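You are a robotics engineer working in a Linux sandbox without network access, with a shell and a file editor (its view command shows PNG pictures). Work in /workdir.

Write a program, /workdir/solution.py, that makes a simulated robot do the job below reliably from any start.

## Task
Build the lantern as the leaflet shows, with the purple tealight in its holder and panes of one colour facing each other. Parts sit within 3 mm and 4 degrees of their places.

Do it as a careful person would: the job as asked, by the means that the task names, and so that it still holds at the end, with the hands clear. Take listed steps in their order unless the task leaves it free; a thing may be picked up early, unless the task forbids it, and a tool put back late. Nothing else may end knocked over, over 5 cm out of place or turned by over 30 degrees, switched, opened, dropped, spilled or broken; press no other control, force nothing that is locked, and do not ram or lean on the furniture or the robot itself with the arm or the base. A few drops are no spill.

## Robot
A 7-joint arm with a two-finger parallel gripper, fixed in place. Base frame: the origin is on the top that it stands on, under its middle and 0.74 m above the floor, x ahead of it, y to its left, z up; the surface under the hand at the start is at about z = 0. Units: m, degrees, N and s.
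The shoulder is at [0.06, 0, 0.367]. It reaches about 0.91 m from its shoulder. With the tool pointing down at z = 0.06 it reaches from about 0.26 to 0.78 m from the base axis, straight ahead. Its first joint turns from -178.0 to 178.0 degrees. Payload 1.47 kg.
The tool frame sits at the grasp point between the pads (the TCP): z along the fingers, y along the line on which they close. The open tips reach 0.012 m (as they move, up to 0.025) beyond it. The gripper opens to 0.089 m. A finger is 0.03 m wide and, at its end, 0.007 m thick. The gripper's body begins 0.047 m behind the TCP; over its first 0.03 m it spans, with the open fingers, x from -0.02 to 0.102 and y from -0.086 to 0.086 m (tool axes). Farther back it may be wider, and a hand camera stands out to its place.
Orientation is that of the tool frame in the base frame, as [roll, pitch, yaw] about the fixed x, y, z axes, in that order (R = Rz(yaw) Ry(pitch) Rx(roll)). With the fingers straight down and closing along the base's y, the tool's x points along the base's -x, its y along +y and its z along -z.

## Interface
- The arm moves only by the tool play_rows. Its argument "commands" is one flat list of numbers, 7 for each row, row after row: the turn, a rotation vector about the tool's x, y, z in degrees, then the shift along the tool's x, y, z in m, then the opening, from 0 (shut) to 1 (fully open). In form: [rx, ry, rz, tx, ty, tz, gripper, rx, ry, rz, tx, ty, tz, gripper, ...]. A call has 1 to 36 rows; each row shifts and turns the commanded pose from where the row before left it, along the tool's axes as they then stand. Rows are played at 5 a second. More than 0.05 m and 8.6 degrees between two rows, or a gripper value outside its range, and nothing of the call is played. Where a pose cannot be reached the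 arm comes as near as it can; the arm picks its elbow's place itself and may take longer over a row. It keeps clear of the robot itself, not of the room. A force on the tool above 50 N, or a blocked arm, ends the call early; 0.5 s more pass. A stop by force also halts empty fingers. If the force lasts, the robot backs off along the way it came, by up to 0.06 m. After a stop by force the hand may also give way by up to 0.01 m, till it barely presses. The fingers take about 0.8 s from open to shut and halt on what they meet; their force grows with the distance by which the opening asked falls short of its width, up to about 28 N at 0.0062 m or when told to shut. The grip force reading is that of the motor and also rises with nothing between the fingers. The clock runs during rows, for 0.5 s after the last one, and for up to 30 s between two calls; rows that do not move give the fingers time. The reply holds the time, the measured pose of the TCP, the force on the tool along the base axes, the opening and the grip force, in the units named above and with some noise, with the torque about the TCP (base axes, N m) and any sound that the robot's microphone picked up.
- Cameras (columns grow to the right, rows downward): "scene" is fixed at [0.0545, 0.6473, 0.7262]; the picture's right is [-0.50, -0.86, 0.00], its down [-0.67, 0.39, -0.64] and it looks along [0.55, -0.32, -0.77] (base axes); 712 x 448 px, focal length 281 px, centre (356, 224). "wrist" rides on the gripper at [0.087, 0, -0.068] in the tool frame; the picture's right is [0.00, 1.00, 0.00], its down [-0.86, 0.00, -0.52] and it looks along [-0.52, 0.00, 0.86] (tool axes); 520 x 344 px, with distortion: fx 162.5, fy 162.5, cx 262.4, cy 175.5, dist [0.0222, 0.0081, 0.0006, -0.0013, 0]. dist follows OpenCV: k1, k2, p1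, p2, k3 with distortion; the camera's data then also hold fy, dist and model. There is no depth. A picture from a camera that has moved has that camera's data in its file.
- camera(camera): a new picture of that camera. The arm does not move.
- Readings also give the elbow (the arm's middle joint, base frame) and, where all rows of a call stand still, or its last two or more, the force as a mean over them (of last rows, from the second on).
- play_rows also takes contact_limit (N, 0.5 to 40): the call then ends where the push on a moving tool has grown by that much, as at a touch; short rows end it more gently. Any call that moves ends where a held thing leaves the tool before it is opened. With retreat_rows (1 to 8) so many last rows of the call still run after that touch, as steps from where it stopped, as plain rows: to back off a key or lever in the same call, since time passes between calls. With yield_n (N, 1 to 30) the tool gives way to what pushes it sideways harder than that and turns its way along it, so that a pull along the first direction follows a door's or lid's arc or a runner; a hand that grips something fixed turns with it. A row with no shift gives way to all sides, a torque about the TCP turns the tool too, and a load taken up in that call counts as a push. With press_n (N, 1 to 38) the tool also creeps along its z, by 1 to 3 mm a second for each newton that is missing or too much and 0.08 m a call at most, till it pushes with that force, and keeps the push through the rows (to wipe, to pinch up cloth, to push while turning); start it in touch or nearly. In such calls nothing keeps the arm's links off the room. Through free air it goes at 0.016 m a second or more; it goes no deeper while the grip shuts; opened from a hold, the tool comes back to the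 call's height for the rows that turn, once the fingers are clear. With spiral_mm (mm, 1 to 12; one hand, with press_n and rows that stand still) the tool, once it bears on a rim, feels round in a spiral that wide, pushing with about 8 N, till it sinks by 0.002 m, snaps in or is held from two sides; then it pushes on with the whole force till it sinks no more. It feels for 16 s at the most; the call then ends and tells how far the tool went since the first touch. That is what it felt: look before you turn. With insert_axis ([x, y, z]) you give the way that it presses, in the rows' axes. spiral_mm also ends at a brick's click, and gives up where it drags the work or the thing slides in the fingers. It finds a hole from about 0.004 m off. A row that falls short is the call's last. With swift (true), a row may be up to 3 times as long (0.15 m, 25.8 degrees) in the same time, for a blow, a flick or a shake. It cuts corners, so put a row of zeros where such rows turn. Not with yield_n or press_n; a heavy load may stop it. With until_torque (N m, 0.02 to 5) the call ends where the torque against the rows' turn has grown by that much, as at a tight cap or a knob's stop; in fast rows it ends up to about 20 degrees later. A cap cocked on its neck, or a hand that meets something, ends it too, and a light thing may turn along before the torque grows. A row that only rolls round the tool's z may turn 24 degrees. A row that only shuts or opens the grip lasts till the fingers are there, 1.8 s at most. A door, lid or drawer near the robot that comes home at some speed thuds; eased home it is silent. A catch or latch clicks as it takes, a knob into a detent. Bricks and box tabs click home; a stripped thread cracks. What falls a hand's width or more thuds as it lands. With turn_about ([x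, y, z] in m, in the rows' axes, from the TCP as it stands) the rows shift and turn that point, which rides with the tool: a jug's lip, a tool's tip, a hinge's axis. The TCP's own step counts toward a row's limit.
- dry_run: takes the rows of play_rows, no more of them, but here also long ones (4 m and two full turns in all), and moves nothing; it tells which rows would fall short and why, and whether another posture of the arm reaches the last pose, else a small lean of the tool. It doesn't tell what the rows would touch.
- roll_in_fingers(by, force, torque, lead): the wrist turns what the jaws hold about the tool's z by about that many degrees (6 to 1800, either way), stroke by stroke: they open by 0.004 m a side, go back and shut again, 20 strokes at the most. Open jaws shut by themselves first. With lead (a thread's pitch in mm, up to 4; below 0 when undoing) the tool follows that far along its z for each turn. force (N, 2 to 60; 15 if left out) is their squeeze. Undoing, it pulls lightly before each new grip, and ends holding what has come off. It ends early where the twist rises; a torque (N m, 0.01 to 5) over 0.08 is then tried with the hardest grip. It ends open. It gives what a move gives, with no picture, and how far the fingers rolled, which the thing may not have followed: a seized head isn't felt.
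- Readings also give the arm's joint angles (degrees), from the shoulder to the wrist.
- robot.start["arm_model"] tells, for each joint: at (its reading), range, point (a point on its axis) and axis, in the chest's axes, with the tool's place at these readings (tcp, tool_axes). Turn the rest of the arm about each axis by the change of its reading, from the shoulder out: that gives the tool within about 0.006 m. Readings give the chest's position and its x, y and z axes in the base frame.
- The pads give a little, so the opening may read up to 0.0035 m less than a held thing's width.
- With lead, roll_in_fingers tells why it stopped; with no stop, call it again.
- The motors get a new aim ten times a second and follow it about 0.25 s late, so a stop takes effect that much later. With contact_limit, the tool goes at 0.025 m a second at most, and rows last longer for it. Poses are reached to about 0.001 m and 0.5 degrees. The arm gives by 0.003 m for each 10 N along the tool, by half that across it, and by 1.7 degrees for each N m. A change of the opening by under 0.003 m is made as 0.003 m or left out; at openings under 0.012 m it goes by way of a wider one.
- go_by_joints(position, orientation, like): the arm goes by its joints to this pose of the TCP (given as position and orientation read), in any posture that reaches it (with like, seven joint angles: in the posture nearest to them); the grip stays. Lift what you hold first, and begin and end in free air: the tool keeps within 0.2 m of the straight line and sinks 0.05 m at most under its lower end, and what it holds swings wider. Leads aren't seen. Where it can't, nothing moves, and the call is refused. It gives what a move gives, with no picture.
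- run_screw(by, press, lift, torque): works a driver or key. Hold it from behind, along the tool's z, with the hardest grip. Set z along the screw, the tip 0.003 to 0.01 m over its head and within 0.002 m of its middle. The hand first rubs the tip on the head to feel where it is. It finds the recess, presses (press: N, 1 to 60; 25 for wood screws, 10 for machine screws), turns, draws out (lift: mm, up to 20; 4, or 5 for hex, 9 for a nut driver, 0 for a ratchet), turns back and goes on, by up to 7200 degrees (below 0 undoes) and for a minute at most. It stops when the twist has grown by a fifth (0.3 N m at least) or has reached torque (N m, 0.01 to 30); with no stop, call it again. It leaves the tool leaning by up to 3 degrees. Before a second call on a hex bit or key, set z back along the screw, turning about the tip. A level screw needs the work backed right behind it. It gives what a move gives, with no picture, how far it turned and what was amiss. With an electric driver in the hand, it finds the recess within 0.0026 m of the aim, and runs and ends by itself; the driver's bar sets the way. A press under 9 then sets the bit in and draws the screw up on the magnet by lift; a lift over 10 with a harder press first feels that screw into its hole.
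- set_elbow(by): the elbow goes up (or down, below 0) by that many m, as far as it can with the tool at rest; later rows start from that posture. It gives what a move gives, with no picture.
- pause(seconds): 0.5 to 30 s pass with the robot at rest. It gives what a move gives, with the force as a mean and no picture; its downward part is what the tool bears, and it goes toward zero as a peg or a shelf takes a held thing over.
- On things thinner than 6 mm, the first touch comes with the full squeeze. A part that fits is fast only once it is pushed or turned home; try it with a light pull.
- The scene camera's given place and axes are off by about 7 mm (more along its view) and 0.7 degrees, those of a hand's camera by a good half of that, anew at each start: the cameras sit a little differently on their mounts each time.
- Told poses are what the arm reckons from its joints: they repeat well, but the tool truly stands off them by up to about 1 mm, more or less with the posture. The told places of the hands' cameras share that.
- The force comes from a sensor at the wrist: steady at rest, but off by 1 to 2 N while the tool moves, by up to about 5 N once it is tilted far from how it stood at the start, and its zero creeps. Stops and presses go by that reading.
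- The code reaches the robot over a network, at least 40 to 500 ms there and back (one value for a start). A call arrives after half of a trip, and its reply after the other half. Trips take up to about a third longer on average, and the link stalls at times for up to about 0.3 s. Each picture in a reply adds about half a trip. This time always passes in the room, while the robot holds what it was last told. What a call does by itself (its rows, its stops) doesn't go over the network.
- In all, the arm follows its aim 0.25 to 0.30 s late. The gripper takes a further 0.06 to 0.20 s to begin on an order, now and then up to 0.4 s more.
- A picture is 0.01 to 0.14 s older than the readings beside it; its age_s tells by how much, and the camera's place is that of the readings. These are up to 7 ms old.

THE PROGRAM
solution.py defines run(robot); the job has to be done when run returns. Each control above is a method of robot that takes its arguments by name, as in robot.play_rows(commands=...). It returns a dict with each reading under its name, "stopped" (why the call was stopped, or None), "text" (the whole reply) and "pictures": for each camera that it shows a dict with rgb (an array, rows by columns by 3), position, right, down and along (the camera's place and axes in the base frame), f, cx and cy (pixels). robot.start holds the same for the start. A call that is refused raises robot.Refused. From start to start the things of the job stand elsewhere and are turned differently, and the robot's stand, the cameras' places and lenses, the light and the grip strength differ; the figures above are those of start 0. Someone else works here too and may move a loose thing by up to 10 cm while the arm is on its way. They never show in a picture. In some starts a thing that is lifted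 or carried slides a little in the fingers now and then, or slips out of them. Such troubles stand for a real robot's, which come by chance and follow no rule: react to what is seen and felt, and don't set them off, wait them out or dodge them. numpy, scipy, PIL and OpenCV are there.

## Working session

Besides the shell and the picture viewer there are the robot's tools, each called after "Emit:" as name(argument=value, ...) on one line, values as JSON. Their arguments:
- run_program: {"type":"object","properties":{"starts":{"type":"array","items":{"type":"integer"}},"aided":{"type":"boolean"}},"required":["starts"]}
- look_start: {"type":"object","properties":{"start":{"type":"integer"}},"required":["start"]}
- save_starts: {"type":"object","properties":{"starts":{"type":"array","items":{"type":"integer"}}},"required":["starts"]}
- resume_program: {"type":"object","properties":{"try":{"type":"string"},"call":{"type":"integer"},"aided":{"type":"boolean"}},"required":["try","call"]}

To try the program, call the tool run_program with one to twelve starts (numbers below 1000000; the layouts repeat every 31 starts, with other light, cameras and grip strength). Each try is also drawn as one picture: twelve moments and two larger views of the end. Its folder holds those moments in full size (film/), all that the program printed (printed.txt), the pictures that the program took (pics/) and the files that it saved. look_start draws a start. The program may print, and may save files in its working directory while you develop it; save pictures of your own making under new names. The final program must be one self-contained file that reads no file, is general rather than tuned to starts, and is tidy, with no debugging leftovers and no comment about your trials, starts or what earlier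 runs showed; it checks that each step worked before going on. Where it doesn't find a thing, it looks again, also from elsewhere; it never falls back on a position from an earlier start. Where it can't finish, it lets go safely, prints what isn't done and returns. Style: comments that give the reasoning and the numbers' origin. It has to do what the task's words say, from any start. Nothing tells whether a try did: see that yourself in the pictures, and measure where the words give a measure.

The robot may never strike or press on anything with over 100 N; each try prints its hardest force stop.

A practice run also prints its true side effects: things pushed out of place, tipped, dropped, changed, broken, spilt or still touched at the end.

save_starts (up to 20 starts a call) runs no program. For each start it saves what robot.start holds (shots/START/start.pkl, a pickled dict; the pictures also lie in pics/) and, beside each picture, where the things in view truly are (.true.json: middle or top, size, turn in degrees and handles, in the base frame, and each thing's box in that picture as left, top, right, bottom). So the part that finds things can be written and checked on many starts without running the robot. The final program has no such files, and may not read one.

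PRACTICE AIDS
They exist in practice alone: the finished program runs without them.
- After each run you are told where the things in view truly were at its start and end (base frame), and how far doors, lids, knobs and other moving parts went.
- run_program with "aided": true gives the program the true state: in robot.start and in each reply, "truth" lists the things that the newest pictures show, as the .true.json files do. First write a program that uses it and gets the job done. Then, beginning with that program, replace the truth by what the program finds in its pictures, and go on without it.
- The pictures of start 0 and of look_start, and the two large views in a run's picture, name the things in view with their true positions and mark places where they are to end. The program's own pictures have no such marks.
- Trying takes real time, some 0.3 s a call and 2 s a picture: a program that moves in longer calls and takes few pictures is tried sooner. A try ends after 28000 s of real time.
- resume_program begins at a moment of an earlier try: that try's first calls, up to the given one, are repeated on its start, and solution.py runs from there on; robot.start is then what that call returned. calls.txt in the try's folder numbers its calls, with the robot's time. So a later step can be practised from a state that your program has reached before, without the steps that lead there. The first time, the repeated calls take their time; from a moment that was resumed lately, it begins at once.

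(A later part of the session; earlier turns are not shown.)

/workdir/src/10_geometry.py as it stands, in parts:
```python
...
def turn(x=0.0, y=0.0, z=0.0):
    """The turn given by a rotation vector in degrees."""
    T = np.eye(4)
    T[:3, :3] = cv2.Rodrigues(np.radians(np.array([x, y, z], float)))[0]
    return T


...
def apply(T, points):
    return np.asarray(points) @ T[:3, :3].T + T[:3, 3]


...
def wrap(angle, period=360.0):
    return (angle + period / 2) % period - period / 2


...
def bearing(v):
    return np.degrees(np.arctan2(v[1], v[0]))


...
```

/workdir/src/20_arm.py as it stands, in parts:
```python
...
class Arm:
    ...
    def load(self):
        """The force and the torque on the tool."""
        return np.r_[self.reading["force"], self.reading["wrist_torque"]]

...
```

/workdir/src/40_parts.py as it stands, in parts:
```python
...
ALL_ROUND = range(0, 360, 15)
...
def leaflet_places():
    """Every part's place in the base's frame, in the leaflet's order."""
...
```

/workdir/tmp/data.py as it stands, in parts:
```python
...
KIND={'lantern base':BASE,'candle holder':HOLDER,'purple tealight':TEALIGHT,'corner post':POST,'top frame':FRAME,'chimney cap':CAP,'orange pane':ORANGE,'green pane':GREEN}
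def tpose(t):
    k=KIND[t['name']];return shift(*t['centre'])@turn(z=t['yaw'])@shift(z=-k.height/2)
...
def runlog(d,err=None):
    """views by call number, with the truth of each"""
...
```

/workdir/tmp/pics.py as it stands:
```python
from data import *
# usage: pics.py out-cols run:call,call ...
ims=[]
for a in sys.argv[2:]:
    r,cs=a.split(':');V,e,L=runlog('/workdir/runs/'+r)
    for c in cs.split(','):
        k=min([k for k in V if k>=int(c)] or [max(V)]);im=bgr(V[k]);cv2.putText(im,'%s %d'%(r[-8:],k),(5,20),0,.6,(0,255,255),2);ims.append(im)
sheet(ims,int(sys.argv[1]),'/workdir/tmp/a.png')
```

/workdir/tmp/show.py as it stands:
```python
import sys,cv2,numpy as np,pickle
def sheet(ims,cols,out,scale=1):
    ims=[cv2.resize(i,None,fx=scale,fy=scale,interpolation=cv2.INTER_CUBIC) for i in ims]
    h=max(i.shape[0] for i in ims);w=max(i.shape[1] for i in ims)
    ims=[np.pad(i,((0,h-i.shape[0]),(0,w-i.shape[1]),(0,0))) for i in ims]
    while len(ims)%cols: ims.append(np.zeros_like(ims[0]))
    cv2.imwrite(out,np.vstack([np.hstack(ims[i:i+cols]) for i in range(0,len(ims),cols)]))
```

Emit:
run_program(starts=[0,1,2,3,5,6,12,15], aided=true)

```text
start 0: the program ran to its end; ended at 1155 s after 800 calls; force stops 0; side effects: none; picture: runs/019_start0/film.png
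truly, at the start (base frame, m): lantern base middle [0.494, -0.019, 0.013], turned -144.0 degrees; corner post middle [0.748, 0.201, 0.076], turned 45.0 degrees; orange pane middle [0.366, -0.149, 0.062], turned -54.0 degrees; corner post middle [0.71, 0.162, 0.076], turned 135.0 degrees; green pane middle [0.279, -0.213, 0.062], turned -54.0 degrees; corner post middle [0.672, 0.124, 0.076], turned 45.0 degrees; orange pane middle [0.322, -0.181, 0.062], turned -54.0 degrees; corner post middle [0.634, 0.086, 0.076], turned 135.0 degrees; green pane middle [0.235, -0.245, 0.062], turned -54.0 degrees; candle holder middle [0.654, 0.358, 0.012], turned 133.0 degrees; purple tealight middle [0.559, 0.134, 0.017], turned 140.0 degrees; top frame middle [0.225, -0.098, 0.022], turned -144.0 degrees; chimney cap middle [0.632, 0.271, 0.032], turned 45.0 degrees; lantern leaflet middle [0.639, -0.158, 0.133], turned -139.0 degrees; pane board middle [0.256, -0.14, 0.014], turned -144.0 degrees
truly, at the end (base frame, m): lantern base middle [0.494, -0.019, 0.013], turned -144.0 degrees; corner post middle [0.43, -0.008, 0.075], turned -55.0 degrees; orange pane middle [0.467, 0.019, 0.079], turned 36.0 degrees; corner post middle [0.505, 0.046, 0.075], turned -145.0 degrees; corner post middle [0.484, -0.083, 0.075], turned 36.0 degrees; corner post middle [0.558, -0.029, 0.075], turned 126.0 degrees; top frame middle [0.495, -0.018, 0.137], turned -145.0 degrees; chimney cap middle [0.495, -0.018, 0.158], turned 80.0 degrees; lantern leaflet middle [0.639, -0.158, 0.133], turned -139.0 degrees; post board middle [0.626, 0.208, 0.013], turned -135.0 degrees; pane board middle [0.257, -0.14, 0.014], turned -144.0 degrees
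Setback: the top frame does not go in.
The lantern is built.

start 1: the program ran to its end; ended at 1489 s after 941 calls; force stops 0; side effects: none; picture: runs/019_start1/film.png
truly, at the start (base frame, m): lantern base middle [0.417, 0.108, 0.013], turned 149.0 degrees; corner post middle [0.754, 0.194, 0.076], turned 43.0 degrees; orange pane middle [0.339, -0.122, 0.062], turned -43.0 degrees; corner post middle [0.715, 0.158, 0.076], turned 133.0 degrees; green pane middle [0.265, -0.201, 0.062], turned -43.0 degrees; corner post middle [0.675, 0.121, 0.076], turned 43.0 degrees; orange pane middle [0.302, -0.162, 0.062], turned -43.0 degrees; corner post middle [0.635, 0.084, 0.076], turned 133.0 degrees; green pane middle [0.229, -0.241, 0.062], turned -43.0 degrees; candle holder middle [0.665, 0.22, 0.016], turned 122.0 degrees; purple tealight middle [0.614, 0.149, 0.017], turned -108.0 degrees; top frame middle [0.192, -0.098, 0.022], turned -133.0 degrees; chimney cap middle [0.636, 0.326, 0.032], turned -19.0 degrees; lantern leaflet middle [0.606, -0.216, 0.133], turned -135.0 degrees; pane board middle [0.23, -0.134, 0.014], turned -133.0 degrees; wax board middle [0.438, -0.34, 0.745], turned -135.0 degrees
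truly, at the end (base frame, m): lantern base middle [0.417, 0.108, 0.013], turned 149.0 degrees; corner post middle [0.403, 0.171, 0.075], turned -31.0 degrees; corner post middle [0.482, 0.123, 0.075], turned 149.0 degrees; green pane middle [0.379, 0.132, 0.079], turned 59.0 degrees; corner post middle [0.355, 0.092, 0.075], turned -31.0 degrees; orange pane middle [0.442, 0.147, 0.079], turned -31.0 degrees; corner post middle [0.434, 0.044, 0.075], turned 59.0 degrees; top frame middle [0.419, 0.106, 0.137], turned -31.0 degrees; chimney cap middle [0.42, 0.106, 0.158], turned -33.0 degrees; post board middle [0.632, 0.207, 0.013], turned -137.0 degrees; lantern leaflet middle [0.606, -0.216, 0.133], turned -135.0 degrees; pane board middle [0.23, -0.134, 0.014], turned -133.0 degrees
Setback: the arm stopped on its way (the held thing left the tool; the commanded pose is now the measured one).
Setback: the arm stopped on its way (the held thing left the tool; the commanded pose is now the measured one).
Setback: the jaws did not close on the post as they should.
Setback: the cap is not seen in its place.
The lantern is built.

start 2: the program ran to its end; ended at 935 s after 619 calls; force stops 0; side effects: none; picture: runs/019_start2/film.png
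truly, at the start (base frame, m): lantern base middle [0.275, -0.26, 0.013], turned -114.0 degrees; corner post middle [0.621, -0.387, 0.076], turned 0.0 degrees; orange pane middle [0.104, -0.381, 0.062], turned -95.0 degrees; corner post middle [0.567, -0.387, 0.076], turned 90.0 degrees; green pane middle [-0.004, -0.372, 0.062], turned -95.0 degrees; corner post middle [0.513, -0.387, 0.076], turned 0.0 degrees; orange pane middle [0.05, -0.376, 0.062], turned -95.0 degrees; corner post middle [0.459, -0.387, 0.076], turned 90.0 degrees; green pane middle [-0.057, -0.367, 0.062], turned -95.0 degrees; candle holder middle [0.517, -0.221, 0.016], turned 156.0 degrees; purple tealight middle [0.52, -0.434, 0.014], turned -179.0 degrees; top frame middle [0.033, -0.25, 0.022], turned 175.0 degrees; chimney cap middle [0.664, -0.273, 0.028], turned 72.0 degrees; lantern leaflet middle [0.295, -0.575, 0.133], turned 180.0 degrees; pane board middle [0.028, -0.302, 0.014], turned 175.0 degrees
truly, at the end (base frame, m): lantern base middle [0.275, -0.26, 0.013], turned -114.0 degrees; corner post middle [0.251, -0.2, 0.075], turned -114.0 degrees; orange pane middle [0.293, -0.219, 0.079], turned -24.0 degrees; corner post middle [0.335, -0.237, 0.075], turned 156.0 degrees; green pane middle [0.232, -0.242, 0.079], turned -114.0 degrees; corner post middle [0.214, -0.285, 0.075], turned -24.0 degrees; corner post middle [0.298, -0.322, 0.075], turned 66.0 degrees; top frame middle [0.274, -0.262, 0.137], turned -114.0 degrees; chimney cap middle [0.274, -0.263, 0.158], turned 18.0 degrees; post board middle [0.54, -0.295, 0.013], turned 180.0 degrees
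The lantern is built.

start 3: the program ran to its end; ended at 1179 s after 684 calls; force stops 0; side effects: none; picture: runs/019_start3/film.png
truly, at the start (base frame, m): lantern base middle [0.433, -0.011, 0.013], turned -11.0 degrees; corner post middle [0.748, 0.201, 0.076], turned 45.0 degrees; orange pane middle [0.368, -0.152, 0.062], turned -45.0 degrees; corner post middle [0.71, 0.163, 0.076], turned 135.0 degrees; green pane middle [0.291, -0.228, 0.062], turned -45.0 degrees; corner post middle [0.672, 0.124, 0.076], turned 45.0 degrees; orange pane middle [0.329, -0.19, 0.062], turned -45.0 degrees; corner post middle [0.634, 0.086, 0.076], turned 135.0 degrees; green pane middle [0.253, -0.266, 0.062], turned -45.0 degrees; candle holder middle [0.475, 0.189, 0.013], turned -24.0 degrees; purple tealight middle [0.566, 0.216, 0.017], turned -125.0 degrees; top frame middle [0.221, -0.122, 0.022], turned -135.0 degrees; chimney cap middle [0.717, 0.26, 0.032], turned -135.0 degrees; lantern leaflet middle [0.601, -0.189, 0.133], turned -133.0 degrees; pane board middle [0.258, -0.159, 0.014], turned -135.0 degrees; red t-shirt middle [0.115, -0.337, 0.027], its own corners (two of the hem, then the upper outer ends) [[0.042, -0.373, 0.005], [0.097, -0.209, 0.006], [0.179, -0.31, 0.005], [0.109, -0.361, 0.005]], the middle of its top edge [0.182, -0.309, 0.006], 19% lying open
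truly, at the end (base frame, m): lantern base middle [0.433, -0.011, 0.013], turned -11.0 degrees; corner post middle [0.396, 0.042, 0.075], turned -100.0 degrees; orange pane middle [0.441, 0.034, 0.079], turned -10.0 degrees; corner post middle [0.487, 0.025, 0.075], turned 170.0 degrees; corner post middle [0.379, -0.048, 0.075], turned -11.0 degrees; orange pane middle [0.425, -0.057, 0.079], turned -11.0 degrees; corner post middle [0.469, -0.065, 0.075], turned 81.0 degrees; green pane middle [0.388, -0.003, 0.079], turned 79.0 degrees; top frame middle [0.433, -0.012, 0.137], turned -100.0 degrees; chimney cap middle [0.432, -0.012, 0.158], turned -147.0 degrees; lantern leaflet middle [0.601, -0.189, 0.133], turned -133.0 degrees; pane board middle [0.259, -0.157, 0.014], turned -135.0 degrees
The lantern is built.

start 5: the program ran to its end; ended at 1061 s after 735 calls; force stops 0; side effects: none; picture: runs/019_start5/film.png
truly, at the start (base frame, m): lantern base middle [0.272, -0.051, 0.013], turned 63.0 degrees; corner post middle [0.642, 0.095, 0.076], turned 45.0 degrees; orange pane middle [0.246, -0.237, 0.062], turned -42.0 degrees; corner post middle [0.604, 0.057, 0.076], turned 135.0 degrees; green pane middle [0.173, -0.318, 0.062], turned -42.0 degrees; corner post middle [0.566, 0.018, 0.076], turned 45.0 degrees; orange pane middle [0.21, -0.277, 0.062], turned -42.0 degrees; corner post middle [0.528, -0.02, 0.076], turned 135.0 degrees; green pane middle [0.137, -0.358, 0.062], turned -42.0 degrees; candle holder middle [0.426, 0.128, 0.016], turned 173.0 degrees; purple tealight middle [0.535, 0.047, 0.017], turned 40.0 degrees; top frame middle [0.098, -0.216, 0.022], turned -132.0 degrees; chimney cap middle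 [0.594, 0.174, 0.032], turned -54.0 degrees; lantern leaflet middle [0.486, -0.311, 0.133], turned -130.0 degrees; post board middle [0.52, 0.103, 0.013], turned -135.0 degrees; pane board middle [0.137, -0.251, 0.014], turned -132.0 degrees
truly, at the end (base frame, m): lantern base middle [0.272, -0.051, 0.013], turned 63.0 degrees; corner post middle [0.209, -0.071, 0.075], turned -27.0 degrees; orange pane middle [0.293, -0.009, 0.079], turned -27.0 degrees; corner post middle [0.252, 0.011, 0.075], turned -117.0 degrees; green pane middle [0.313, -0.071, 0.079], turned 63.0 degrees; corner post middle [0.334, -0.031, 0.075], turned 153.0 degrees; orange pane middle [0.25, -0.092, 0.079], turned -27.0 degrees; corner post middle [0.291, -0.113, 0.075], turned 61.0 degrees; top frame middle [0.272, -0.051, 0.137], turned -27.0 degrees; chimney cap middle [0.272, -0.051, 0.158], turned -93.0 degrees; lantern leaflet middle [0.486, -0.311, 0.133], turned -130.0 degrees; pane board middle [0.138, -0.248, 0.014], turned -132.0 degrees
Setback: the arm stopped on its way (stopped in row 9: the held thing left the tool; the commanded pose is now the measured one).
The lantern is built.

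start 6: the program ran to its end; ended at 1124 s after 606 calls; force stops 0; side effects: none; picture: runs/019_start6/film.png
truly, at the start (base frame, m): lantern base middle [0.35, 0.051, 0.013], turned 1.0 degrees; corner post middle [0.677, 0.201, 0.076], turned 45.0 degrees; orange pane middle [0.3, -0.168, 0.062], turned -44.0 degrees; corner post middle [0.639, 0.162, 0.076], turned 135.0 degrees; green pane middle [0.225, -0.245, 0.062], turned -44.0 degrees; corner post middle [0.601, 0.124, 0.076], turned 45.0 degrees; orange pane middle [0.262, -0.206, 0.062], turned -44.0 degrees; corner post middle [0.563, 0.086, 0.076], turned 135.0 degrees; green pane middle [0.187, -0.284, 0.062], turned -44.0 degrees; candle holder middle [0.667, 0.27, 0.013], turned 42.0 degrees; purple tealight middle [0.537, 0.172, 0.017], turned -176.0 degrees; top frame middle [0.154, -0.14, 0.022], turned -134.0 degrees; chimney cap middle [0.535, 0.288, 0.032], turned -40.0 degrees; lantern leaflet middle [0.553, -0.164, 0.133], turned -135.0 degrees; pane board middle [0.191, -0.177, 0.014], turned -134.0 degrees
truly, at the end (base frame, m): lantern base middle [0.35, 0.051, 0.013], turned 1.0 degrees; corner post middle [0.303, 0.096, 0.075], turned -89.0 degrees; orange pane middle [0.35, 0.097, 0.079], turned 1.0 degrees; corner post middle [0.396, 0.098, 0.075], turned -179.0 degrees; corner post middle [0.305, 0.003, 0.075], turned 1.0 degrees; orange pane middle [0.352, 0.004, 0.079], turned 2.0 degrees; corner post middle [0.397, 0.005, 0.075], turned 91.0 degrees; top frame middle [0.351, 0.05, 0.137], turned -89.0 degrees; chimney cap middle [0.351, 0.05, 0.158], turned -54.0 degrees; lantern leaflet middle [0.553, -0.164, 0.133], turned -135.0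 degrees; pane board middle [0.191, -0.176, 0.014], turned -134.0 degrees; post board middle [0.555, 0.208, 0.013], turned -135.0 degrees
The lantern is built.

start 12: the program ran to its end; ended at 1986 s after 1307 calls; force stops 0; side effects: none; picture: runs/019_start12/film.png
truly, at the start (base frame, m): lantern base middle [0.477, 0.03, 0.013], turned 57.0 degrees; corner post middle [0.759, 0.21, 0.076], turned 46.0 degrees; orange pane middle [0.362, -0.139, 0.062], turned -55.0 degrees; corner post middle [0.721, 0.171, 0.076], turned 136.0 degrees; green pane middle [0.273, -0.201, 0.062], turned -55.0 degrees; corner post middle [0.684, 0.132, 0.076], turned 46.0 degrees; orange pane middle [0.317, -0.17, 0.062], turned -55.0 degrees; corner post middle [0.646, 0.094, 0.076], turned 136.0 degrees; green pane middle [0.229, -0.231, 0.062], turned -55.0 degrees; candle holder middle [0.555, 0.232, 0.016], turned -155.0 degrees; purple tealight middle [0.776, 0.161, 0.014], turned -138.0 degrees; top frame middle [0.223, -0.084, 0.022], turned -145.0 degrees; chimney cap middle [0.678, 0.261, 0.032], turned -63.0 degrees; lantern leaflet middle [0.634, -0.154, 0.133], turned -136.0 degrees; pane board middle [0.253, -0.127, 0.014], turned -145.0 degrees; post board middle [0.637, 0.216, 0.013], turned -134.0 degrees
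truly, at the end (base frame, m): lantern base middle [0.477, 0.03, 0.013], turned 57.0 degrees; corner post middle [0.54, 0.043, 0.075], turned 146.0 degrees; orange pane middle [0.502, 0.068, 0.079], turned -33.0 degrees; corner post middle [0.463, 0.094, 0.075], turned -124.0 degrees; corner post middle [0.412, 0.018, 0.075], turned -33.0 degrees; corner post middle [0.489, -0.033, 0.075], turned 56.0 degrees; green pane middle [0.437, 0.056, 0.079], turned 57.0 degrees; top frame middle [0.476, 0.031, 0.137], turned -124.0 degrees; chimney cap middle [0.475, 0.031, 0.158], turned -100.0 degrees; lantern leaflet middle [0.634, -0.154, 0.133], turned -136.0 degrees; post board middle [0.635, 0.216, 0.013], turned -135.0 degrees; pane board middle [0.254, -0.126, 0.014], turned -145.0 degrees
Setback: the post does not go in.
Could not put it back: the post does not go in.
Setback: the orange pane does not go in.
Could not put it back: the orange pane does not go in.
The lantern is built.

start 15: the program ran to its end; ended at 1434 s after 903 calls; force stops 0; side effects: none; picture: runs/019_start15/film.png
truly, at the start (base frame, m): lantern base middle [0.326, 0.289, 0.013], turned -153.0 degrees; corner post middle [0.395, 0.618, 0.076], turned 82.0 degrees; orange pane middle [0.367, 0.106, 0.062], turned -1.0 degrees; corner post middle [0.387, 0.564, 0.076], turned 172.0 degrees; green pane middle [0.366, -0.002, 0.062], turned -1.0 degrees; corner post middle [0.38, 0.511, 0.076], turned 82.0 degrees; orange pane middle [0.366, 0.052, 0.062], turned -1.0 degrees; corner post middle [0.373, 0.457, 0.076], turned 172.0 degrees; green pane middle [0.365, -0.056, 0.062], turned -1.0 degrees; candle holder middle [0.342, 0.591, 0.016], turned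 159.0 degrees; purple tealight middle [0.25, 0.556, 0.017], turned -58.0 degrees; top frame middle [0.242, 0.025, 0.022], turned -91.0 degrees; chimney cap middle [0.227, 0.658, 0.032], turned -124.0 degrees; lantern leaflet middle [0.574, 0.254, 0.133], turned -92.0 degrees; post board middle [0.293, 0.55, 0.013], turned -98.0 degrees; pane board middle [0.294, 0.024, 0.014], turned -91.0 degrees
truly, at the end (base frame, m): lantern base middle [0.326, 0.289, 0.013], turned -153.0 degrees; corner post middle [0.264, 0.31, 0.075], turned -64.0 degrees; orange pane middle [0.305, 0.331, 0.079], turned 26.0 degrees; corner post middle [0.346, 0.351, 0.075], turned -154.0 degrees; corner post middle [0.305, 0.228, 0.075], turned 26.0 degrees; corner post middle [0.387, 0.269, 0.075], turned 116.0 degrees; top frame middle [0.325, 0.289, 0.137], turned -64.0 degrees; chimney cap middle [0.325, 0.29, 0.158], turned -160.0 degrees; lantern leaflet middle [0.574, 0.254, 0.133], turned -92.0 degrees; post board middle [0.293, 0.55, 0.013], turned -98.0 degrees; pane board middle [0.293, 0.026, 0.014], turned -90.0 degrees
Setback: the top frame does not go in.
Setback: a post has left its socket.
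The lantern is built.
```

```bash
cd /workdir && cat > tmp/endcheck.py <<'E'
from data import *
for d in sorted(glob.glob('/workdir/runs/'+sys.argv[1]+'_*')):
    if not os.path.exists(d+'/log.pkl'): continue
    L=pickle.load(open(d+'/log.pkl','rb'));T=[r['truth'] for n,k,r in L if isinstance(r,dict) and n=='camera' and 'truth' in r]
    if not T: continue
    B=[tpose(t) for tr in T for t in tr if t['name']=='lantern base'][-1];best=None
    for q in (0,90):
        rows=[]
        for pl in leaflet_places():
            S=B@turn(z=q)@pl.pose;m=apply(S,(0,0,pl.kind.middle));got=None
            for tr in T[::-1]:
                c=[t for t in tr if KIND.get(t['name']) is pl.kind and np.linalg.norm(t['centre']-m)<.02]
                if c: got=c[0];break
            if not got: rows.append((99,99,pl.kind.name));continue
            tilt=min(got['tilt'],180-got['tilt']) if pl.kind.flip is not None else got['tilt']
            y=0 if pl.kind.alike is ALL_ROUND else abs(wrap(got['yaw']-bearing(S[:3,0]),90))
            rows.append((np.linalg.norm(got['centre']-m)*1000,max(tilt,y),pl.kind.name[:3]+('^' if got['tilt']>90 else '')))
        if best is None or sum(r[0] for r in rows)<sum(r[0] for r in best): best=rows
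    print(d[-11:],' '.join('%s %.1f/%.0f'%(n,a,b) for a,b,n in best))
E
cd tmp && python endcheck.py 019; cd ..; for s in 0 15; do echo == $s; sed -n '/pick top frame/,$p' runs/019_start$s/notes.txt | grep -vE "found (h|t|c|o|g|f|b)|plans" | cut -c1-110 | head -46; done
```

```text
/019_start0 hol 1.0/0 tea 1.1/0 pos 0.3/0 pos 0.3/0 pos 1.1/1 pos 0.9/1 ora 0.5/0 ora 0.9/0 gre 1.4/0 gre 0.5/0 top 1.5/1 cap 1.4/0
/019_start1 hol 1.0/0 tea 1.5/0 pos 1.2/1 pos 1.5/1 pos 2.0/1 pos^ 1.7/1 ora 1.0/1 ora 1.5/0 gre 1.5/1 gre 1.5/0 top 2.9/0 cap 3.6/0
019_start12 hol 1.4/0 tea 1.5/0 pos 2.0/1 pos 1.7/1 pos 0.8/1 pos 0.6/1 ora 1.9/0 ora 0.8/0 gre 0.8/0 gre 1.8/1 top 1.5/1 cap 2.2/0
019_start15 hol 1.0/0 tea 1.1/0 pos 1.2/1 pos 0.9/1 pos 0.2/1 pos 0.9/1 ora 1.0/0 ora 1.1/1 gre 0.5/0 gre 0.5/1 top 1.1/1 cap 1.4/0
/019_start2 hol 1.4/0 tea 1.1/0 pos 0.8/1 pos 1.0/0 pos 1.7/0 pos 1.3/1 ora 1.3/0 ora 1.3/0 gre 1.3/0 gre 1.7/0 top 2.3/0 cap 3.2/0
/019_start3 hol 1.0/0 tea 1.5/0 pos 0.4/1 pos 1.1/1 pos 0.6/1 pos 0.4/2 ora 0.9/1 ora 1.3/0 gre 0.9/0 gre 0.9/0 top 1.1/1 cap 1.4/0
/019_start5 hol 0.0/0 tea 1.1/0 pos 1.1/0 pos 1.1/2 pos 0.2/0 pos 0.2/0 ora 1.2/0 ora 1.1/0 gre 1.0/0 gre 1.2/1 top 0.5/0 cap 0.0/0
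/019_start6 hol 0.0/0 tea 0.5/0 pos 0.8/1 pos 0.3/1 pos 1.2/0 pos 0.8/0 ora 0.9/0 ora 1.6/1 gre 0.5/1 gre 1.1/0 top 1.5/0 cap 1.4/0
== 0
543 pick top frame tool lean 9.99 in part 10.00 at target 9.99 drop 0.00
547   expect [-0.6 -0.3 -0.2] 0.69
549   gripped 38.40 [-0.0 -0.0 0.7] [0.2 0.1 -0.2] [-0.1 0.0 0.1 0.1 -0.1 0.1]
556   lantern moved [0.0 -0.4 -0.0] 0.02 0.96 <0 0 0 L0/0 y-0.1>
556   tops [-0.0 -0.3 0.2 0.3] [-0.2 0.3 0.3 0.1]
560   try 0 0 True height 9.59 [-0.2 0.0 -0.4]
564   try 1.50 0 True height 9.45 [-0.1 -0.1 0.4]
574   try -1.50 0 True height 10.19 [0.0 0.0 -0.1]
585   try 0 1.50 True height 9.65 [0.2 -0.2 -0.1]
595   try 0 -1.50 True height 10.08 [0.2 0.0 -0.1]
600   try 3 0 True height 9.79 [-0.3 0.1 0.2]
606   try -3 0 True height 9.88 [0.0 0.1 0.0]
611   try 1.50 1.50 True height 9.73 [-0.2 -0.4 -0.1]
618   try -1.50 -1.50 True height 10.01 [0.2 -0.1 0.3]
629   try 1.50 -1.50 True height 9.88 [0.0 -0.4 -0.1]
639   try -1.50 1.50 True height 9.98 [-0.2 -0.2 0.2]
644   try 4.50 0 True height 9.78 [0.1 -0.4 0.3]
649   try -4.50 0 True height 10.07 [-0.5 -0.6 0.8]
656   try 0 3 True height 9.95 [-0.3 -0.1 0.3]
663   try 0 -3 True height 9.82 [-0.1 -0.9 0.5]
664 SETBACK the top frame does not go in
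675   try 0 0 True height 0.08 [-0.1 -0.4 -1.2]
700   lantern moved [-0.1 0.6 0.5] 0.06 0.97 <0 1 0 L0/0 y-0.1>
707   lantern moved [-0.5 0.1 -0.2] -0.21 0.93 <-1 1 0 L0/0 y-0.3>
707   sits top frame 0.31 [0.3 0.0 11.1] <270 76 115 L0/0 y2.6>
707   sits post 0.78 [0.8 0.6 130.0] <0 0 0 L0/0 y179.7>
707   sits post 0.64 [-0.0 1.1 130.0] <-1 0 0 L0/0 y179.7>
707   sits post 0.82 [0.7 -0.2 130.0] <-1 0 0 L0/0 y179.7>
707   sits post 0.71 [-0.7 0.4 130.0] <-1 0 0 L0/0 y178.8>
713 measured top frame 0.84 <0 0 0 L0/0 y0.4> 3
713 pick top frame tool lean 0.09 in part 0.00 at target 0.01 drop 0.00
717   expect [0.0 -0.7 0.0] 0.86
727   gripped 37.20 [0.3 -0.0 -0.1] [0.2 -0.1 -0.1] [-0.4 0.4 0.7 0.5 1.0 0.0]
735   lantern moved [0.7 -0.1 -0.0] -0.16 0.84 <0 1 0 L0/0 y-0.4>
735   tops [0.6 0.0 0.7 -0.4] [-0.9 -1.1 -0.2 -0.8]
745   try 0 0 True height 0.50 [-0.1 -0.2 -0.5]
754   lantern moved [-0.2 -0.1 -0.1] 0.37 0.89 <0 1 0 L0/0 y-0.1>
754   sits top frame 0.77 [0.6 -0.0 11.3] <-1 0 0 L0/0 y0.6>
766 measured cap 0.70 <0 -2 -2 L10/0> 3
766 pick cap tool lean 9.64 in part 0.00 at target 0.01 drop 0.00
772   expect [-1.0 2.2 -1.4] 0.35
775   gripped 19.90 [-0.3 -0.1 0.2] [-0.0 0.0 0.3] [-0.1 0.0 0.1 0.3 -0.1 -0.1]
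782   lantern moved [0.6 -0.4 0.0] -0.41 0.77 <0 0 0 L0/0 y0.2>
788   try 0 0 True height 0.78 [-0.7 -0.4 -1.2]
799   lantern moved [-0.7 0.3 0.0] 0.26 0.87 <0 0 0 L0/0 y-0.2>
799   sits cap 0.62 [0.4 -0.3 45.0] <-1 -1 0 L0/0>
== 15
556 pick top frame tool lean 9.73 in part 10.00 at target 9.97 drop 0.00
560   expect [-0.7 0.1 -0.1] 0.75
562   gripped 38.40 [0.1 -0.0 0.2] [0.2 -0.1 0.1] [-0.3 -0.2 -0.5 0.7 -0.4 0.0]
569   lantern moved [-0.0 0.1 -0.0] 0.09 0.89 <-1 0 0 L0/0 y0.1>
569   tops [0.5 1.0 1.6 1.4] [0.3 0.4 -1.1 -0.4]
576   try 0 0 True height 9.43 [-0.2 0.0 -0.4]
580   try 1.50 0 True height 9.54 [-0.4 0.3 0.0]
589   try -1.50 0 True height 9.32 [-0.7 0.3 0.0]
595   try 0 1.50 True height 9.50 [-0.5 0.1 0.1]
603   try 0 -1.50 True height 9.29 [-0.5 0.2 0.1]
614   try 3 0 True height 9.13 [-0.5 -0.1 0.0]
625   try -3 0 True height 9.35 [-0.3 0.5 -0.1]
629   try 1.50 1.50 True height 9.33 [-0.2 0.0 0.0]
635   try -1.50 -1.50 True height 9.50 [-0.7 0.2 0.5]
646   try 1.50 -1.50 True height 9.15 [-0.3 0.0 0.0]
652   try -1.50 1.50 True height 9.15 [-0.6 -0.1 0.2]
658   try 4.50 0 True height 9.15 [-0.3 0.1 -0.2]
669   try -4.50 0 True height 9.22 [-0.1 0.4 -0.3]
680   try 0 3 True height 9.43 [-0.8 0.3 -0.5]
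691   try 0 -3 True height 9.49 [-0.2 0.0 -0.1]
692 SETBACK the top frame does not go in
704   try 0 0 True height 0.11 [-0.7 -0.1 0.8]
731   lantern moved [0.5 -0.6 -0.1] -0.09 0.83 <0 0 0 L0/0 y-0.0>
738   lantern moved [-0.4 1.0 0.0] 0.05 0.85 <-1 1 0 L0/0 y0.0>
738   sits top frame 0.17 [0.1 -0.3 11.0] <89 263 114 L0/0 y30.0>
738   sits post 0.59 [0.8 0.4 130.0] <0 0 0 L0/0 y-180.0>
738   sits post 0.42 [0.1 0.2 130.0] <-1 0 0 L0/0 y-180.0>
738   sits post 0.61 [0.9 -1.2 130.0] <0 0 0 L1/0 y-179.9>
738   sits post 0.68 [-0.8 -1.3 130.0] <0 0 0 L1/0 y-179.9>
738 pinch [0.9 -1.2] 1 1.43
746 pinch [1.3 -0.8] 0 1.62
760   lantern moved [-0.3 -0.4 0.1] -0.03 0.81 <-1 0 0 L0/0 y-0.0>
760   sits top frame 0.19 [-0.2 0.5 11.1] <88 264 115 L0/0 y30.1>
760   sits post 0.63 [0.0 0.4 130.0] <-1 0 0 L0/0 y180.0>
760   sits post 0.54 [-0.8 -0.0 130.0] <-1 0 0 L0/0 y-179.9>
760   sits post 0.39 [1.1 -0.5 130.0] <0 0 0 L1/0 y180.0>
760   sits post 0.64 [-0.4 -1.3 130.0] <0 0 0 L1/0 y-179.9>
760 SETBACK a post has left its socket
779   lantern moved [0.8 -0.4 -0.1] -0.06 0.90 <0 0 0 L0/0 y-0.1>
779 found post 0.061665762 <-13 -161 1 L0/0 y-117.2>
787   lantern moved [-0.5 -0.0 0.0] -0.00 0.79 <-1 0 0 L0/0 y-0.1>
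787   sits top frame 0.18 [-0.5 -0.0 11.0] <88 263 114 L0/0 y29.8>
787   sits post 0.58 [1.0 0.1 130.0] <0 0 0 L0/0 y179.9>
787   sits post 0.71 [-0.5 0.3 130.0] <-1 0 0 L0/0 y180.0>
787   sits post 0.57 [-0.4 1.3 130.0] <0 -1 0 L1/0 y180.0>
787   sits post 0.54 [0.4 -0.4 130.0] <0 -1 0 L0/0 y179.9>
```

View /workdir/runs/019_start1/film.png

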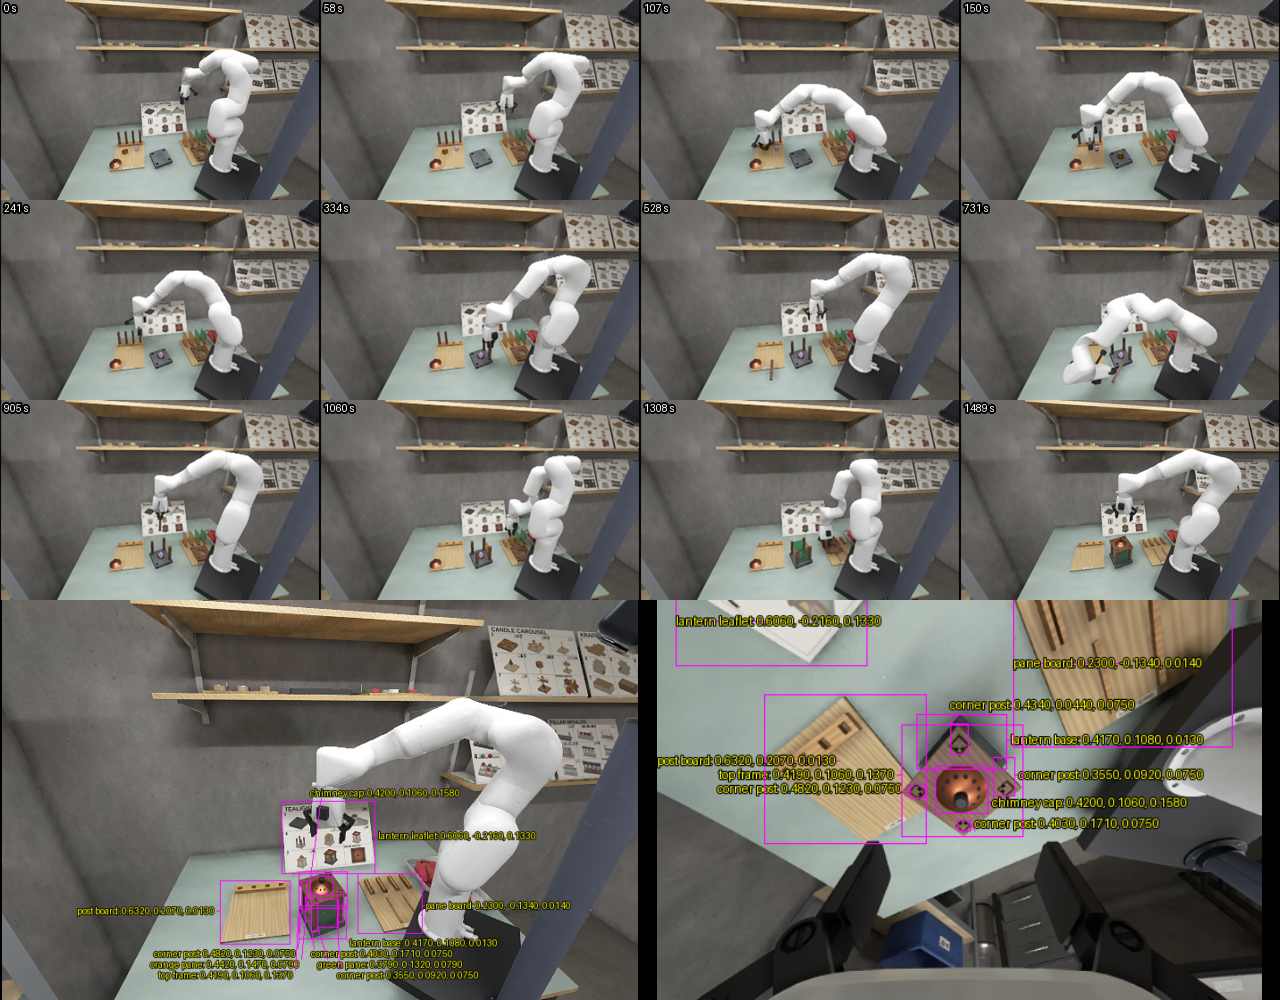

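```bash
cd /workdir && python tmp/pics.py 2 019_start0:556,735 019_start15:569 019_start2:560 && cat > tmp/inhand.py <<'E'
from data import *
# true pose of the held part in the tool frame, at each picture taken with shut jaws
for d in sorted(glob.glob('/workdir/runs/'+sys.argv[1]+'_*')):
    V,e,L=runlog(d);out=[]
    for k,v in V.items():
        if L[k-1][2]['finger_gap']>.05 or not isinstance(L[k-1][2],dict) or L[k-1][2]['gripper_force']<10: continue
        for t in v.truth:
            if t['name'].endswith(sys.argv[2]) and np.linalg.norm(t['centre']-v.tool[:3,3])<.09:
                b=[x for x in v.truth if x['name']=='lantern base']
                if b: out.append('%d g%.1f off %s yaw %.0f tilt %d'%(k,L[k-1][2]['finger_gap']*1000,np.round((np.array(t['centre'])-b[0]['centre'])*1000),wrap(t['yaw']-b[0]['yaw'],90),t['tilt']))
    print(d[-11:],out)
E
cd tmp; python inhand.py 019 frame;python inhand.py 019 cap; cd ..; for s in 1 2; do echo == $s; sed -n '/pick top frame/,$p' runs/019_start$s/notes.txt | grep -vE "found (h|t|c|o|g|f|b)|plans|sits post" | cut -c1-110 | head -26; done
```

```text
/019_start0 ['556 g38.4 off [ -4.  -3. 156.] yaw -4 tilt 0', '735 g37.2 off [ -1.   2. 157.] yaw -1 tilt 0', '782 g19.9 off [  1.   1. 124.] yaw -1 tilt 0']
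/019_start1 ['822 g34.1 off [  1.  -3. 154.] yaw -1 tilt 1', '892 g19.5 off [  1.  -2. 124.] yaw -1 tilt 0']
019_start12 ['1242 g38.7 off [ -4.   3. 163.] yaw 2 tilt 3', '1294 g19.5 off [ -2.   0. 128.] yaw 1 tilt 5']
019_start15 ['569 g38.4 off [ -5.  -3. 157.] yaw -3 tilt 0', '808 g38.0 off [ -4.  -3. 158.] yaw -3 tilt 0', '888 g19.6 off [ -1.   0. 124.] yaw -1 tilt 0']
/019_start2 ['552 g37.3 off [  0.   0. 157.] yaw 0 tilt 1', '605 g19.7 off [ -2.  -1. 124.] yaw 0 tilt 0']
/019_start3 ['563 g38.3 off [ -5.   1. 160.] yaw 2 tilt 0', '663 g20.1 off [ -1.  -1. 124.] yaw 1 tilt 0']
/019_start5 ['614 g37.2 off [ -1.   1. 157.] yaw 0 tilt 0', '714 g19.5 off [  0.   0. 124.] yaw 0 tilt 0']
/019_start6 ['547 g34.0 off [ -1.  -2. 155.] yaw 0 tilt 0', '592 g19.7 off [  1.  -2. 124.] yaw 0 tilt 0']
/019_start0 ['782 g19.9 off [ -1.   1. 179.] yaw 44 tilt 10']
/019_start1 ['892 g19.5 off [  1.   1. 176.] yaw -4 tilt 0']
019_start12 ['1294 g19.5 off [  0.   0. 176.] yaw 22 tilt 0']
019_start15 ['888 g19.6 off [  0.   0. 177.] yaw -6 tilt 1']
/019_start2 ['605 g19.7 off [  0.  -1. 174.] yaw 42 tilt 1']
/019_start3 ['663 g20.1 off [  0.   0. 176.] yaw 43 tilt 0']
/019_start5 ['714 g19.5 off [ -1.   1. 176.] yaw 23 tilt 0']
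/019_start6 ['592 g19.7 off [  0.   0. 177.] yaw 35 tilt 0']
== 1
805 pick top frame tool lean 19.63 in part 20.00 at target 20.05 drop 0.00
809   expect [-0.5 -0.9 -0.1] 0.61
813   gripped 34.10 [-0.2 0.2 0.1] [0.0 0.3 -0.1] [0.8 2.0 10.2 0.6 0.0 -0.7]
822   lantern moved [0.6 -0.5 0.0] 0.07 0.92 <1 -1 -1 L0/0 y-0.6>
822   tops [-1.0 -0.6 0.3 0.1] [-0.3 0.1 0.1 0.7]
825   try 0 0 True height 12.64 [0.8 1.0 0.4]
834   try 1.50 0 True height 11.60 [0.5 1.2 -1.2]
841   try -1.50 0 True height 12.52 [1.2 1.2 -0.2]
851   try 0 1.50 True height 12.31 [1.0 1.2 0.0]
855   try 0 -1.50 True height 3.53 [0.8 1.7 -0.6]
864   lantern moved [-0.9 0.8 -0.1] 0.07 0.87 <0 0 -1 L0/0 y-0.5>
864   sits top frame 0.75 [1.1 -1.1 11.4] <0 1 -1 L0/0 y0.4>
876 measured cap 0.71 <0 -1 0 L2/0> 3
876 pick cap tool lean 0.00 in part 0.00 at target 0.05 drop 0.00
881   expect [0.6 0.8 1.1] 0.73
883   gripped 19.50 [0.2 0.2 -0.5] [-0.0 -0.1 -0.2] [0.0 0.1 0.1 0.3 0.0 0.0]
892   lantern moved [0.7 -1.0 0.1] -0.44 0.83 <0 0 -1 L0/0 y-0.0>
901   try 0 0 True height 4.38 [-0.2 1.0 -1.1]
910   lantern moved [-0.9 0.9 -0.0] 0.24 0.89 <0 0 -1 L0/0 y-0.7>
910   sits cap 0.38 [1.3 -0.4 45.0] <-2 1 -1 L0/0>
910 SETBACK the cap is not seen in its place
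933   lantern moved [0.4 1.2 -0.0] 0.29 0.76 <1 1 -1 L0/0 y-0.4>
940   lantern moved [-0.5 -1.0 -0.1] -0.22 0.84 <0 0 -1 L0/0 y-0.6>
940   sits cap 0.46 [1.1 -0.1 45.0] <-2 2 -1 L0/0>
941 cpu 128.19
== 2
533 pick top frame tool lean 0.23 in part 0.00 at target 0.03 drop 0.00
537   expect [-0.2 1.0 -2.0] 0.74
545   gripped 37.30 [0.1 0.3 -0.5] [-0.0 -0.1 0.0] [0.2 0.4 4.2 -2.5 0.2 -0.2]
552   lantern moved [-0.9 -1.0 -0.0] 0.13 0.98 <-1 -1 0 L0/0 y0.2>
552   tops [0.3 0.3 0.3 -0.1] [-0.8 -0.6 -0.2 -0.4]
562   try 0 0 True height 0.61 [1.2 -0.3 0.2]
571   lantern moved [0.8 1.1 -0.0] 0.03 0.91 <0 0 0 L0/0 y0.2>
571   sits top frame 0.79 [-0.5 -1.1 11.0] <1 0 -1 L0/0 y-0.0>
583 measured cap 0.72 <0 -1 2 L15/15> 3
583 pick cap tool lean 4.99 in part 20.00 at target 20.01 drop 0.00
588   expect [0.5 0.0 -1.7] 0.82
594   gripped 19.70 [-0.0 0.3 0.0] [0.0 0.0 -0.1] [0.2 0.2 0.0 0.2 0.0 -0.1]
605   lantern moved [-0.9 -0.9 0.0] -0.04 1.00 <0 -1 -1 L0/0 y-0.1>
609   try 0 0 True height 2.40 [0.5 -0.2 0.2]
618   lantern moved [0.9 1.0 -0.0] -0.07 0.88 <0 0 0 L0/0 y0.1>
618   sits cap 0.49 [0.4 -0.8 45.1] <1 2 0 L0/0>
619 cpu 52.42
```

View /workdir/tmp/a.png

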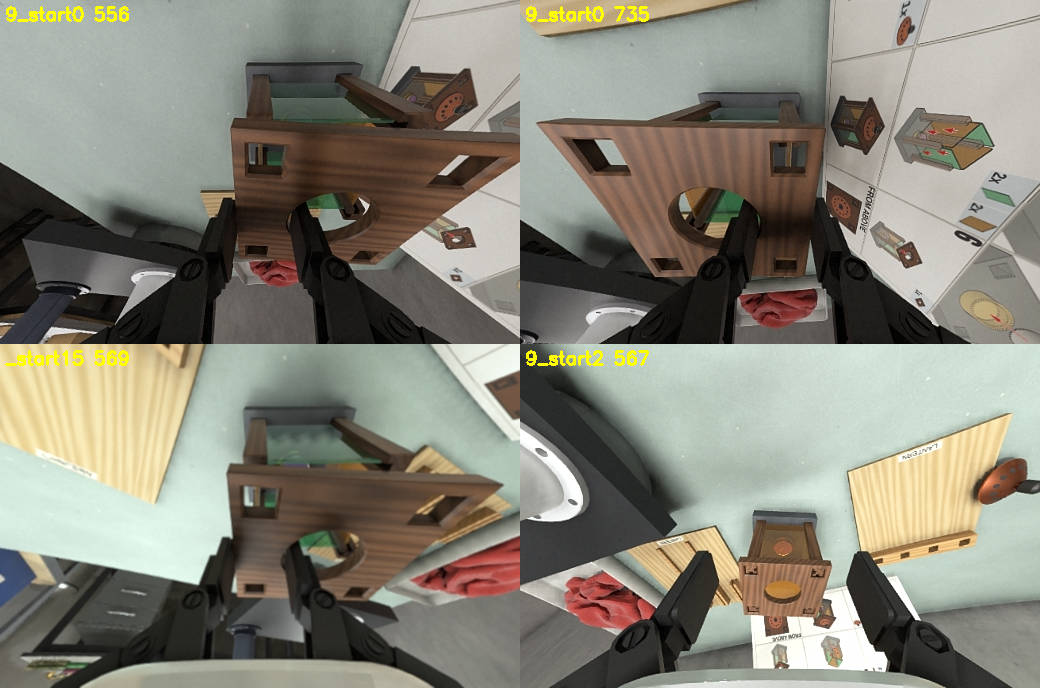

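```bash
cd /workdir && grep -E "pick|try|SETB|gripped|drawn" runs/019_start12/notes.txt | cut -c1-75 | awk '/try/{printf "%s(%s,%s)%s ", $1,$3,$4,$7; next} /drawn/{next} {print ""; printf "%s ", $0}' | cut -c1-330 | sed -n '1,70p' | grep -vE "^$" | tail -42; cd tmp; python inhand.py 019 post | grep -E "start(12|1 )"|cut -c1-700;python inhand.py 019 pane | grep -E "start(12)"|cut -c1-700
```

```text
41 pick holder tool lean 0.00 in part 0.00 at target 0.01 drop 0.00 
47   gripped 45.10 [0.1 0.1 -0.1] [-0.1 -0.2 -0.1] [0.1 -0.2 -0.1 0.2 0.0 0 57(0,0)-0.01 
85 pick post tool lean 10.10 in part 10.00 at target 10.00 drop 0.00 
95   gripped 16.00 [0.3 0.0 0.5] [0.0 0.1 0.3] [0.1 0.1 -0.1 0.0 0.2 -0.1] 120(0,0)-0.12 
147 pick post tool lean 0.36 in part 0.00 at target 0.00 drop 0.00 
154   gripped 16.00 [0.2 -0.1 0.3] [-0.1 0.0 -0.0] [-0.1 0.0 0.0 0.2 0.1 0. 178(0,0)-0.22 
191 pick tealight tool lean 8.98 in part 30.00 at target 30.02 drop 0.00 
205   gripped 36.80 [0.6 -0.4 0.2] [0.2 0.1 0.1] [0.0 -0.1 0.4 0.0 0.1 0.0] 230(0,0)0.19 
254 pick post tool lean 0.10 in part 0.00 at target 0.02 drop 0.00 
263   gripped 16.00 [0.0 0.3 -0.0] [-0.3 0.3 -0.3] [-0.1 0.2 0.1 0.1 0.0 -0 276(0,0)16.38 284(1.50,0)16.78 287(-1.50,0)16.58 295(0,1.50)16.78 302(0,-1.50)16.88 309(3,0)16.78 316(-3,0)16.78 322(1.50,1.50)16.78 331(-1.50,-1.50)16.68 338(1.50,-1.50)16.68 349(-1.50,1.50)16.58 357(4.50,0)16.78 362(-4.50,0)16.38 372(0,3)16.68 380(0,-3
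381 SETBACK the post does not go in 388(0,0)30.20 395(1.50,0)17.00 400(-1.50,0)16.80 411(0,1.50)16.70 422(0,-1.50)16.70 429(3,0)16.70 432(-3,0)16.60 437(1.50,1.50)16.80 441(-1.50,-1.50)16.60 451(1.50,-1.50)16.70 462(-1.50,1.50)16.80 466(4.50,0)16.70 475(-4.50,0)16.41 481(0,3)16.60 489(0,-3)16.60 
532 pick post tool lean 0.22 in part 0.00 at target 0.00 drop 0.00 
539   gripped 16.00 [-0.2 0.2 -0.2] [0.1 0.2 -0.0] [0.0 0.0 0.1 0.3 0.1 0.0 561(0,0)0.11 
581 pick post tool lean 0.26 in part 0.00 at target 0.01 drop 0.00 
589   gripped 16.00 [-0.1 0.2 0.1] [0.1 0.0 -0.0] [-0.1 0.0 0.1 -0.1 -0.2 - 611(0,0)2.15 
633 pick post tool lean 0.62 in part 0.00 at target 0.01 drop 0.00 
640   gripped 16.00 [-0.1 -0.1 -0.4] [0.2 -0.0 -0.1] [-0.1 0.1 0.0 -0.1 0.0 653(0,0)0.10 
676 pick post tool lean 0.09 in part 0.00 at target 0.01 drop 0.00 
689   gripped 16.00 [0.0 0.2 -0.2] [0.1 -0.1 -0.1] [0.0 -0.2 -0.1 0.1 -0.1  710(0,0)-0.28 
728 pick orange pane tool lean 1.54 in part 0.00 at target 0.01 drop 0.00 
740   gripped 2.90 [-0.1 0.2 -0.1] [-0.5 -0.0 0.0] [0.2 0.1 0.0 -0.5 0.1 -0 758(0,0)12.56 767(1.50,0)12.56 779(-1.50,0)12.36 788(0,1.50)12.56 795(0,-1.50)12.46 799(3,0)12.56 811(-3,0)12.06 823(1.50,1.50)12.56 833(-1.50,-1.50)12.26 837(1.50,-1.50)12.36 848(-1.50,1.50)12.26 852(4.50,0)12.46 858(-4.50,0)12.57 866(0,3)12.26 873(0,-3
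874 SETBACK the orange pane does not go in 883(0,0)12.00 887(1.50,0)12.00 898(-1.50,0)12.00 901(0,1.50)12.00 906(0,-1.50)12.10 909(3,0)11.80 914(-3,0)11.90 924(1.50,1.50)12.11 928(-1.50,-1.50)11.90 931(1.50,-1.50)12.00 942(-1.50,1.50)12.41 946(4.50,0)11.99 950(-4.50,0)12.01 954(0,3)12.30 961(0,-3)12.09 
1030 pick orange pane tool lean 2.55 in part 0.00 at target 0.02 drop 0.00 
1037   gripped 2.90 [-0.0 -0.2 -0.1] [0.0 0.0 -0.0] [-0.6 -0.1 0.2 -0.4 0.2 1050(0,0)0.04 
1071 pick orange pane tool lean 1.98 in part 0.00 at target 0.02 drop 0.00 
1085   gripped 2.90 [-0.1 -0.3 -0.1] [0.4 -0.2 0.2] [-0.5 -0.6 -0.1 -0.5 0. 1105(0,0)0.54 
1127 pick green pane tool lean 2.23 in part 0.00 at target 0.02 drop 0.00 
1136   gripped 2.90 [0.3 0.1 -0.2] [0.0 -0.1 0.1] [0.0 0.1 -0.1 0.3 0.0 0.0 1157(0,0)0.14 
1179 pick green pane tool lean 2.06 in part 0.00 at target 0.03 drop 0.00 
1194   gripped 2.90 [-0.3 -0.8 -0.1] [0.3 -0.3 0.0] [-0.6 -0.5 0.0 -0.6 0.5 1210(0,0)3.74 
1227 pick top frame tool lean 9.93 in part 10.00 at target 9.98 drop 0.00 
1234   gripped 38.70 [-0.1 0.3 0.0] [0.1 0.0 0.0] [0.1 0.0 0.0 0.2 -0.1 0.0 1248(0,0)2.48 
1269 pick cap tool lean 0.00 in part 0.00 at target 0.03 drop 0.00 
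1285   gripped 19.80 [0.2 0.1 0.3] [0.0 -0.1 0.1] [0.1 0.2 -0.1 -0.3 0.2 0. 1297(0,0)-0.24 
/019_start1 ['155 g16.1 off [ 15. -63.  98.] yaw 0 tilt 0', '201 g16.1 off [-62. -16. 103.] yaw -1 tilt 0', '254 g16.1 off [ 64.  15. 103.] yaw -1 tilt 0', '549 g16.1 off [-14.  64. 102.] yaw -1 tilt 180']
019_start12 ['273 g16.0 off [ 14. -63.  86.] yaw 0 tilt 1', '549 g16.0 off [ 13. -63. 103.] yaw 0 tilt 0', '601 g16.0 off [-64. -13. 100.] yaw 0 tilt 0', '649 g16.0 off [ 64.  16. 102.] yaw 0 tilt 0', '698 g16.0 off [-15.  64. 103.] yaw 0 tilt 0']
019_start12 ['748 g2.9 off [ 25.  40. 192.] yaw 0 tilt 0', '1045 g2.9 off [ 25.  39. 204.] yaw 0 tilt 0', '1093 g2.9 off [-25. -38. 204.] yaw 0 tilt 0', '1145 g2.9 off [ 38. -23. 204.] yaw 0 tilt 0', '1205 g2.9 off [-39.  27. 201.] yaw 0 tilt 0']
```

```bash
cd /workdir && python tmp/pics.py 3 019_start12:273,549,748,1045,1294,1242
```

```text
(no output)
```

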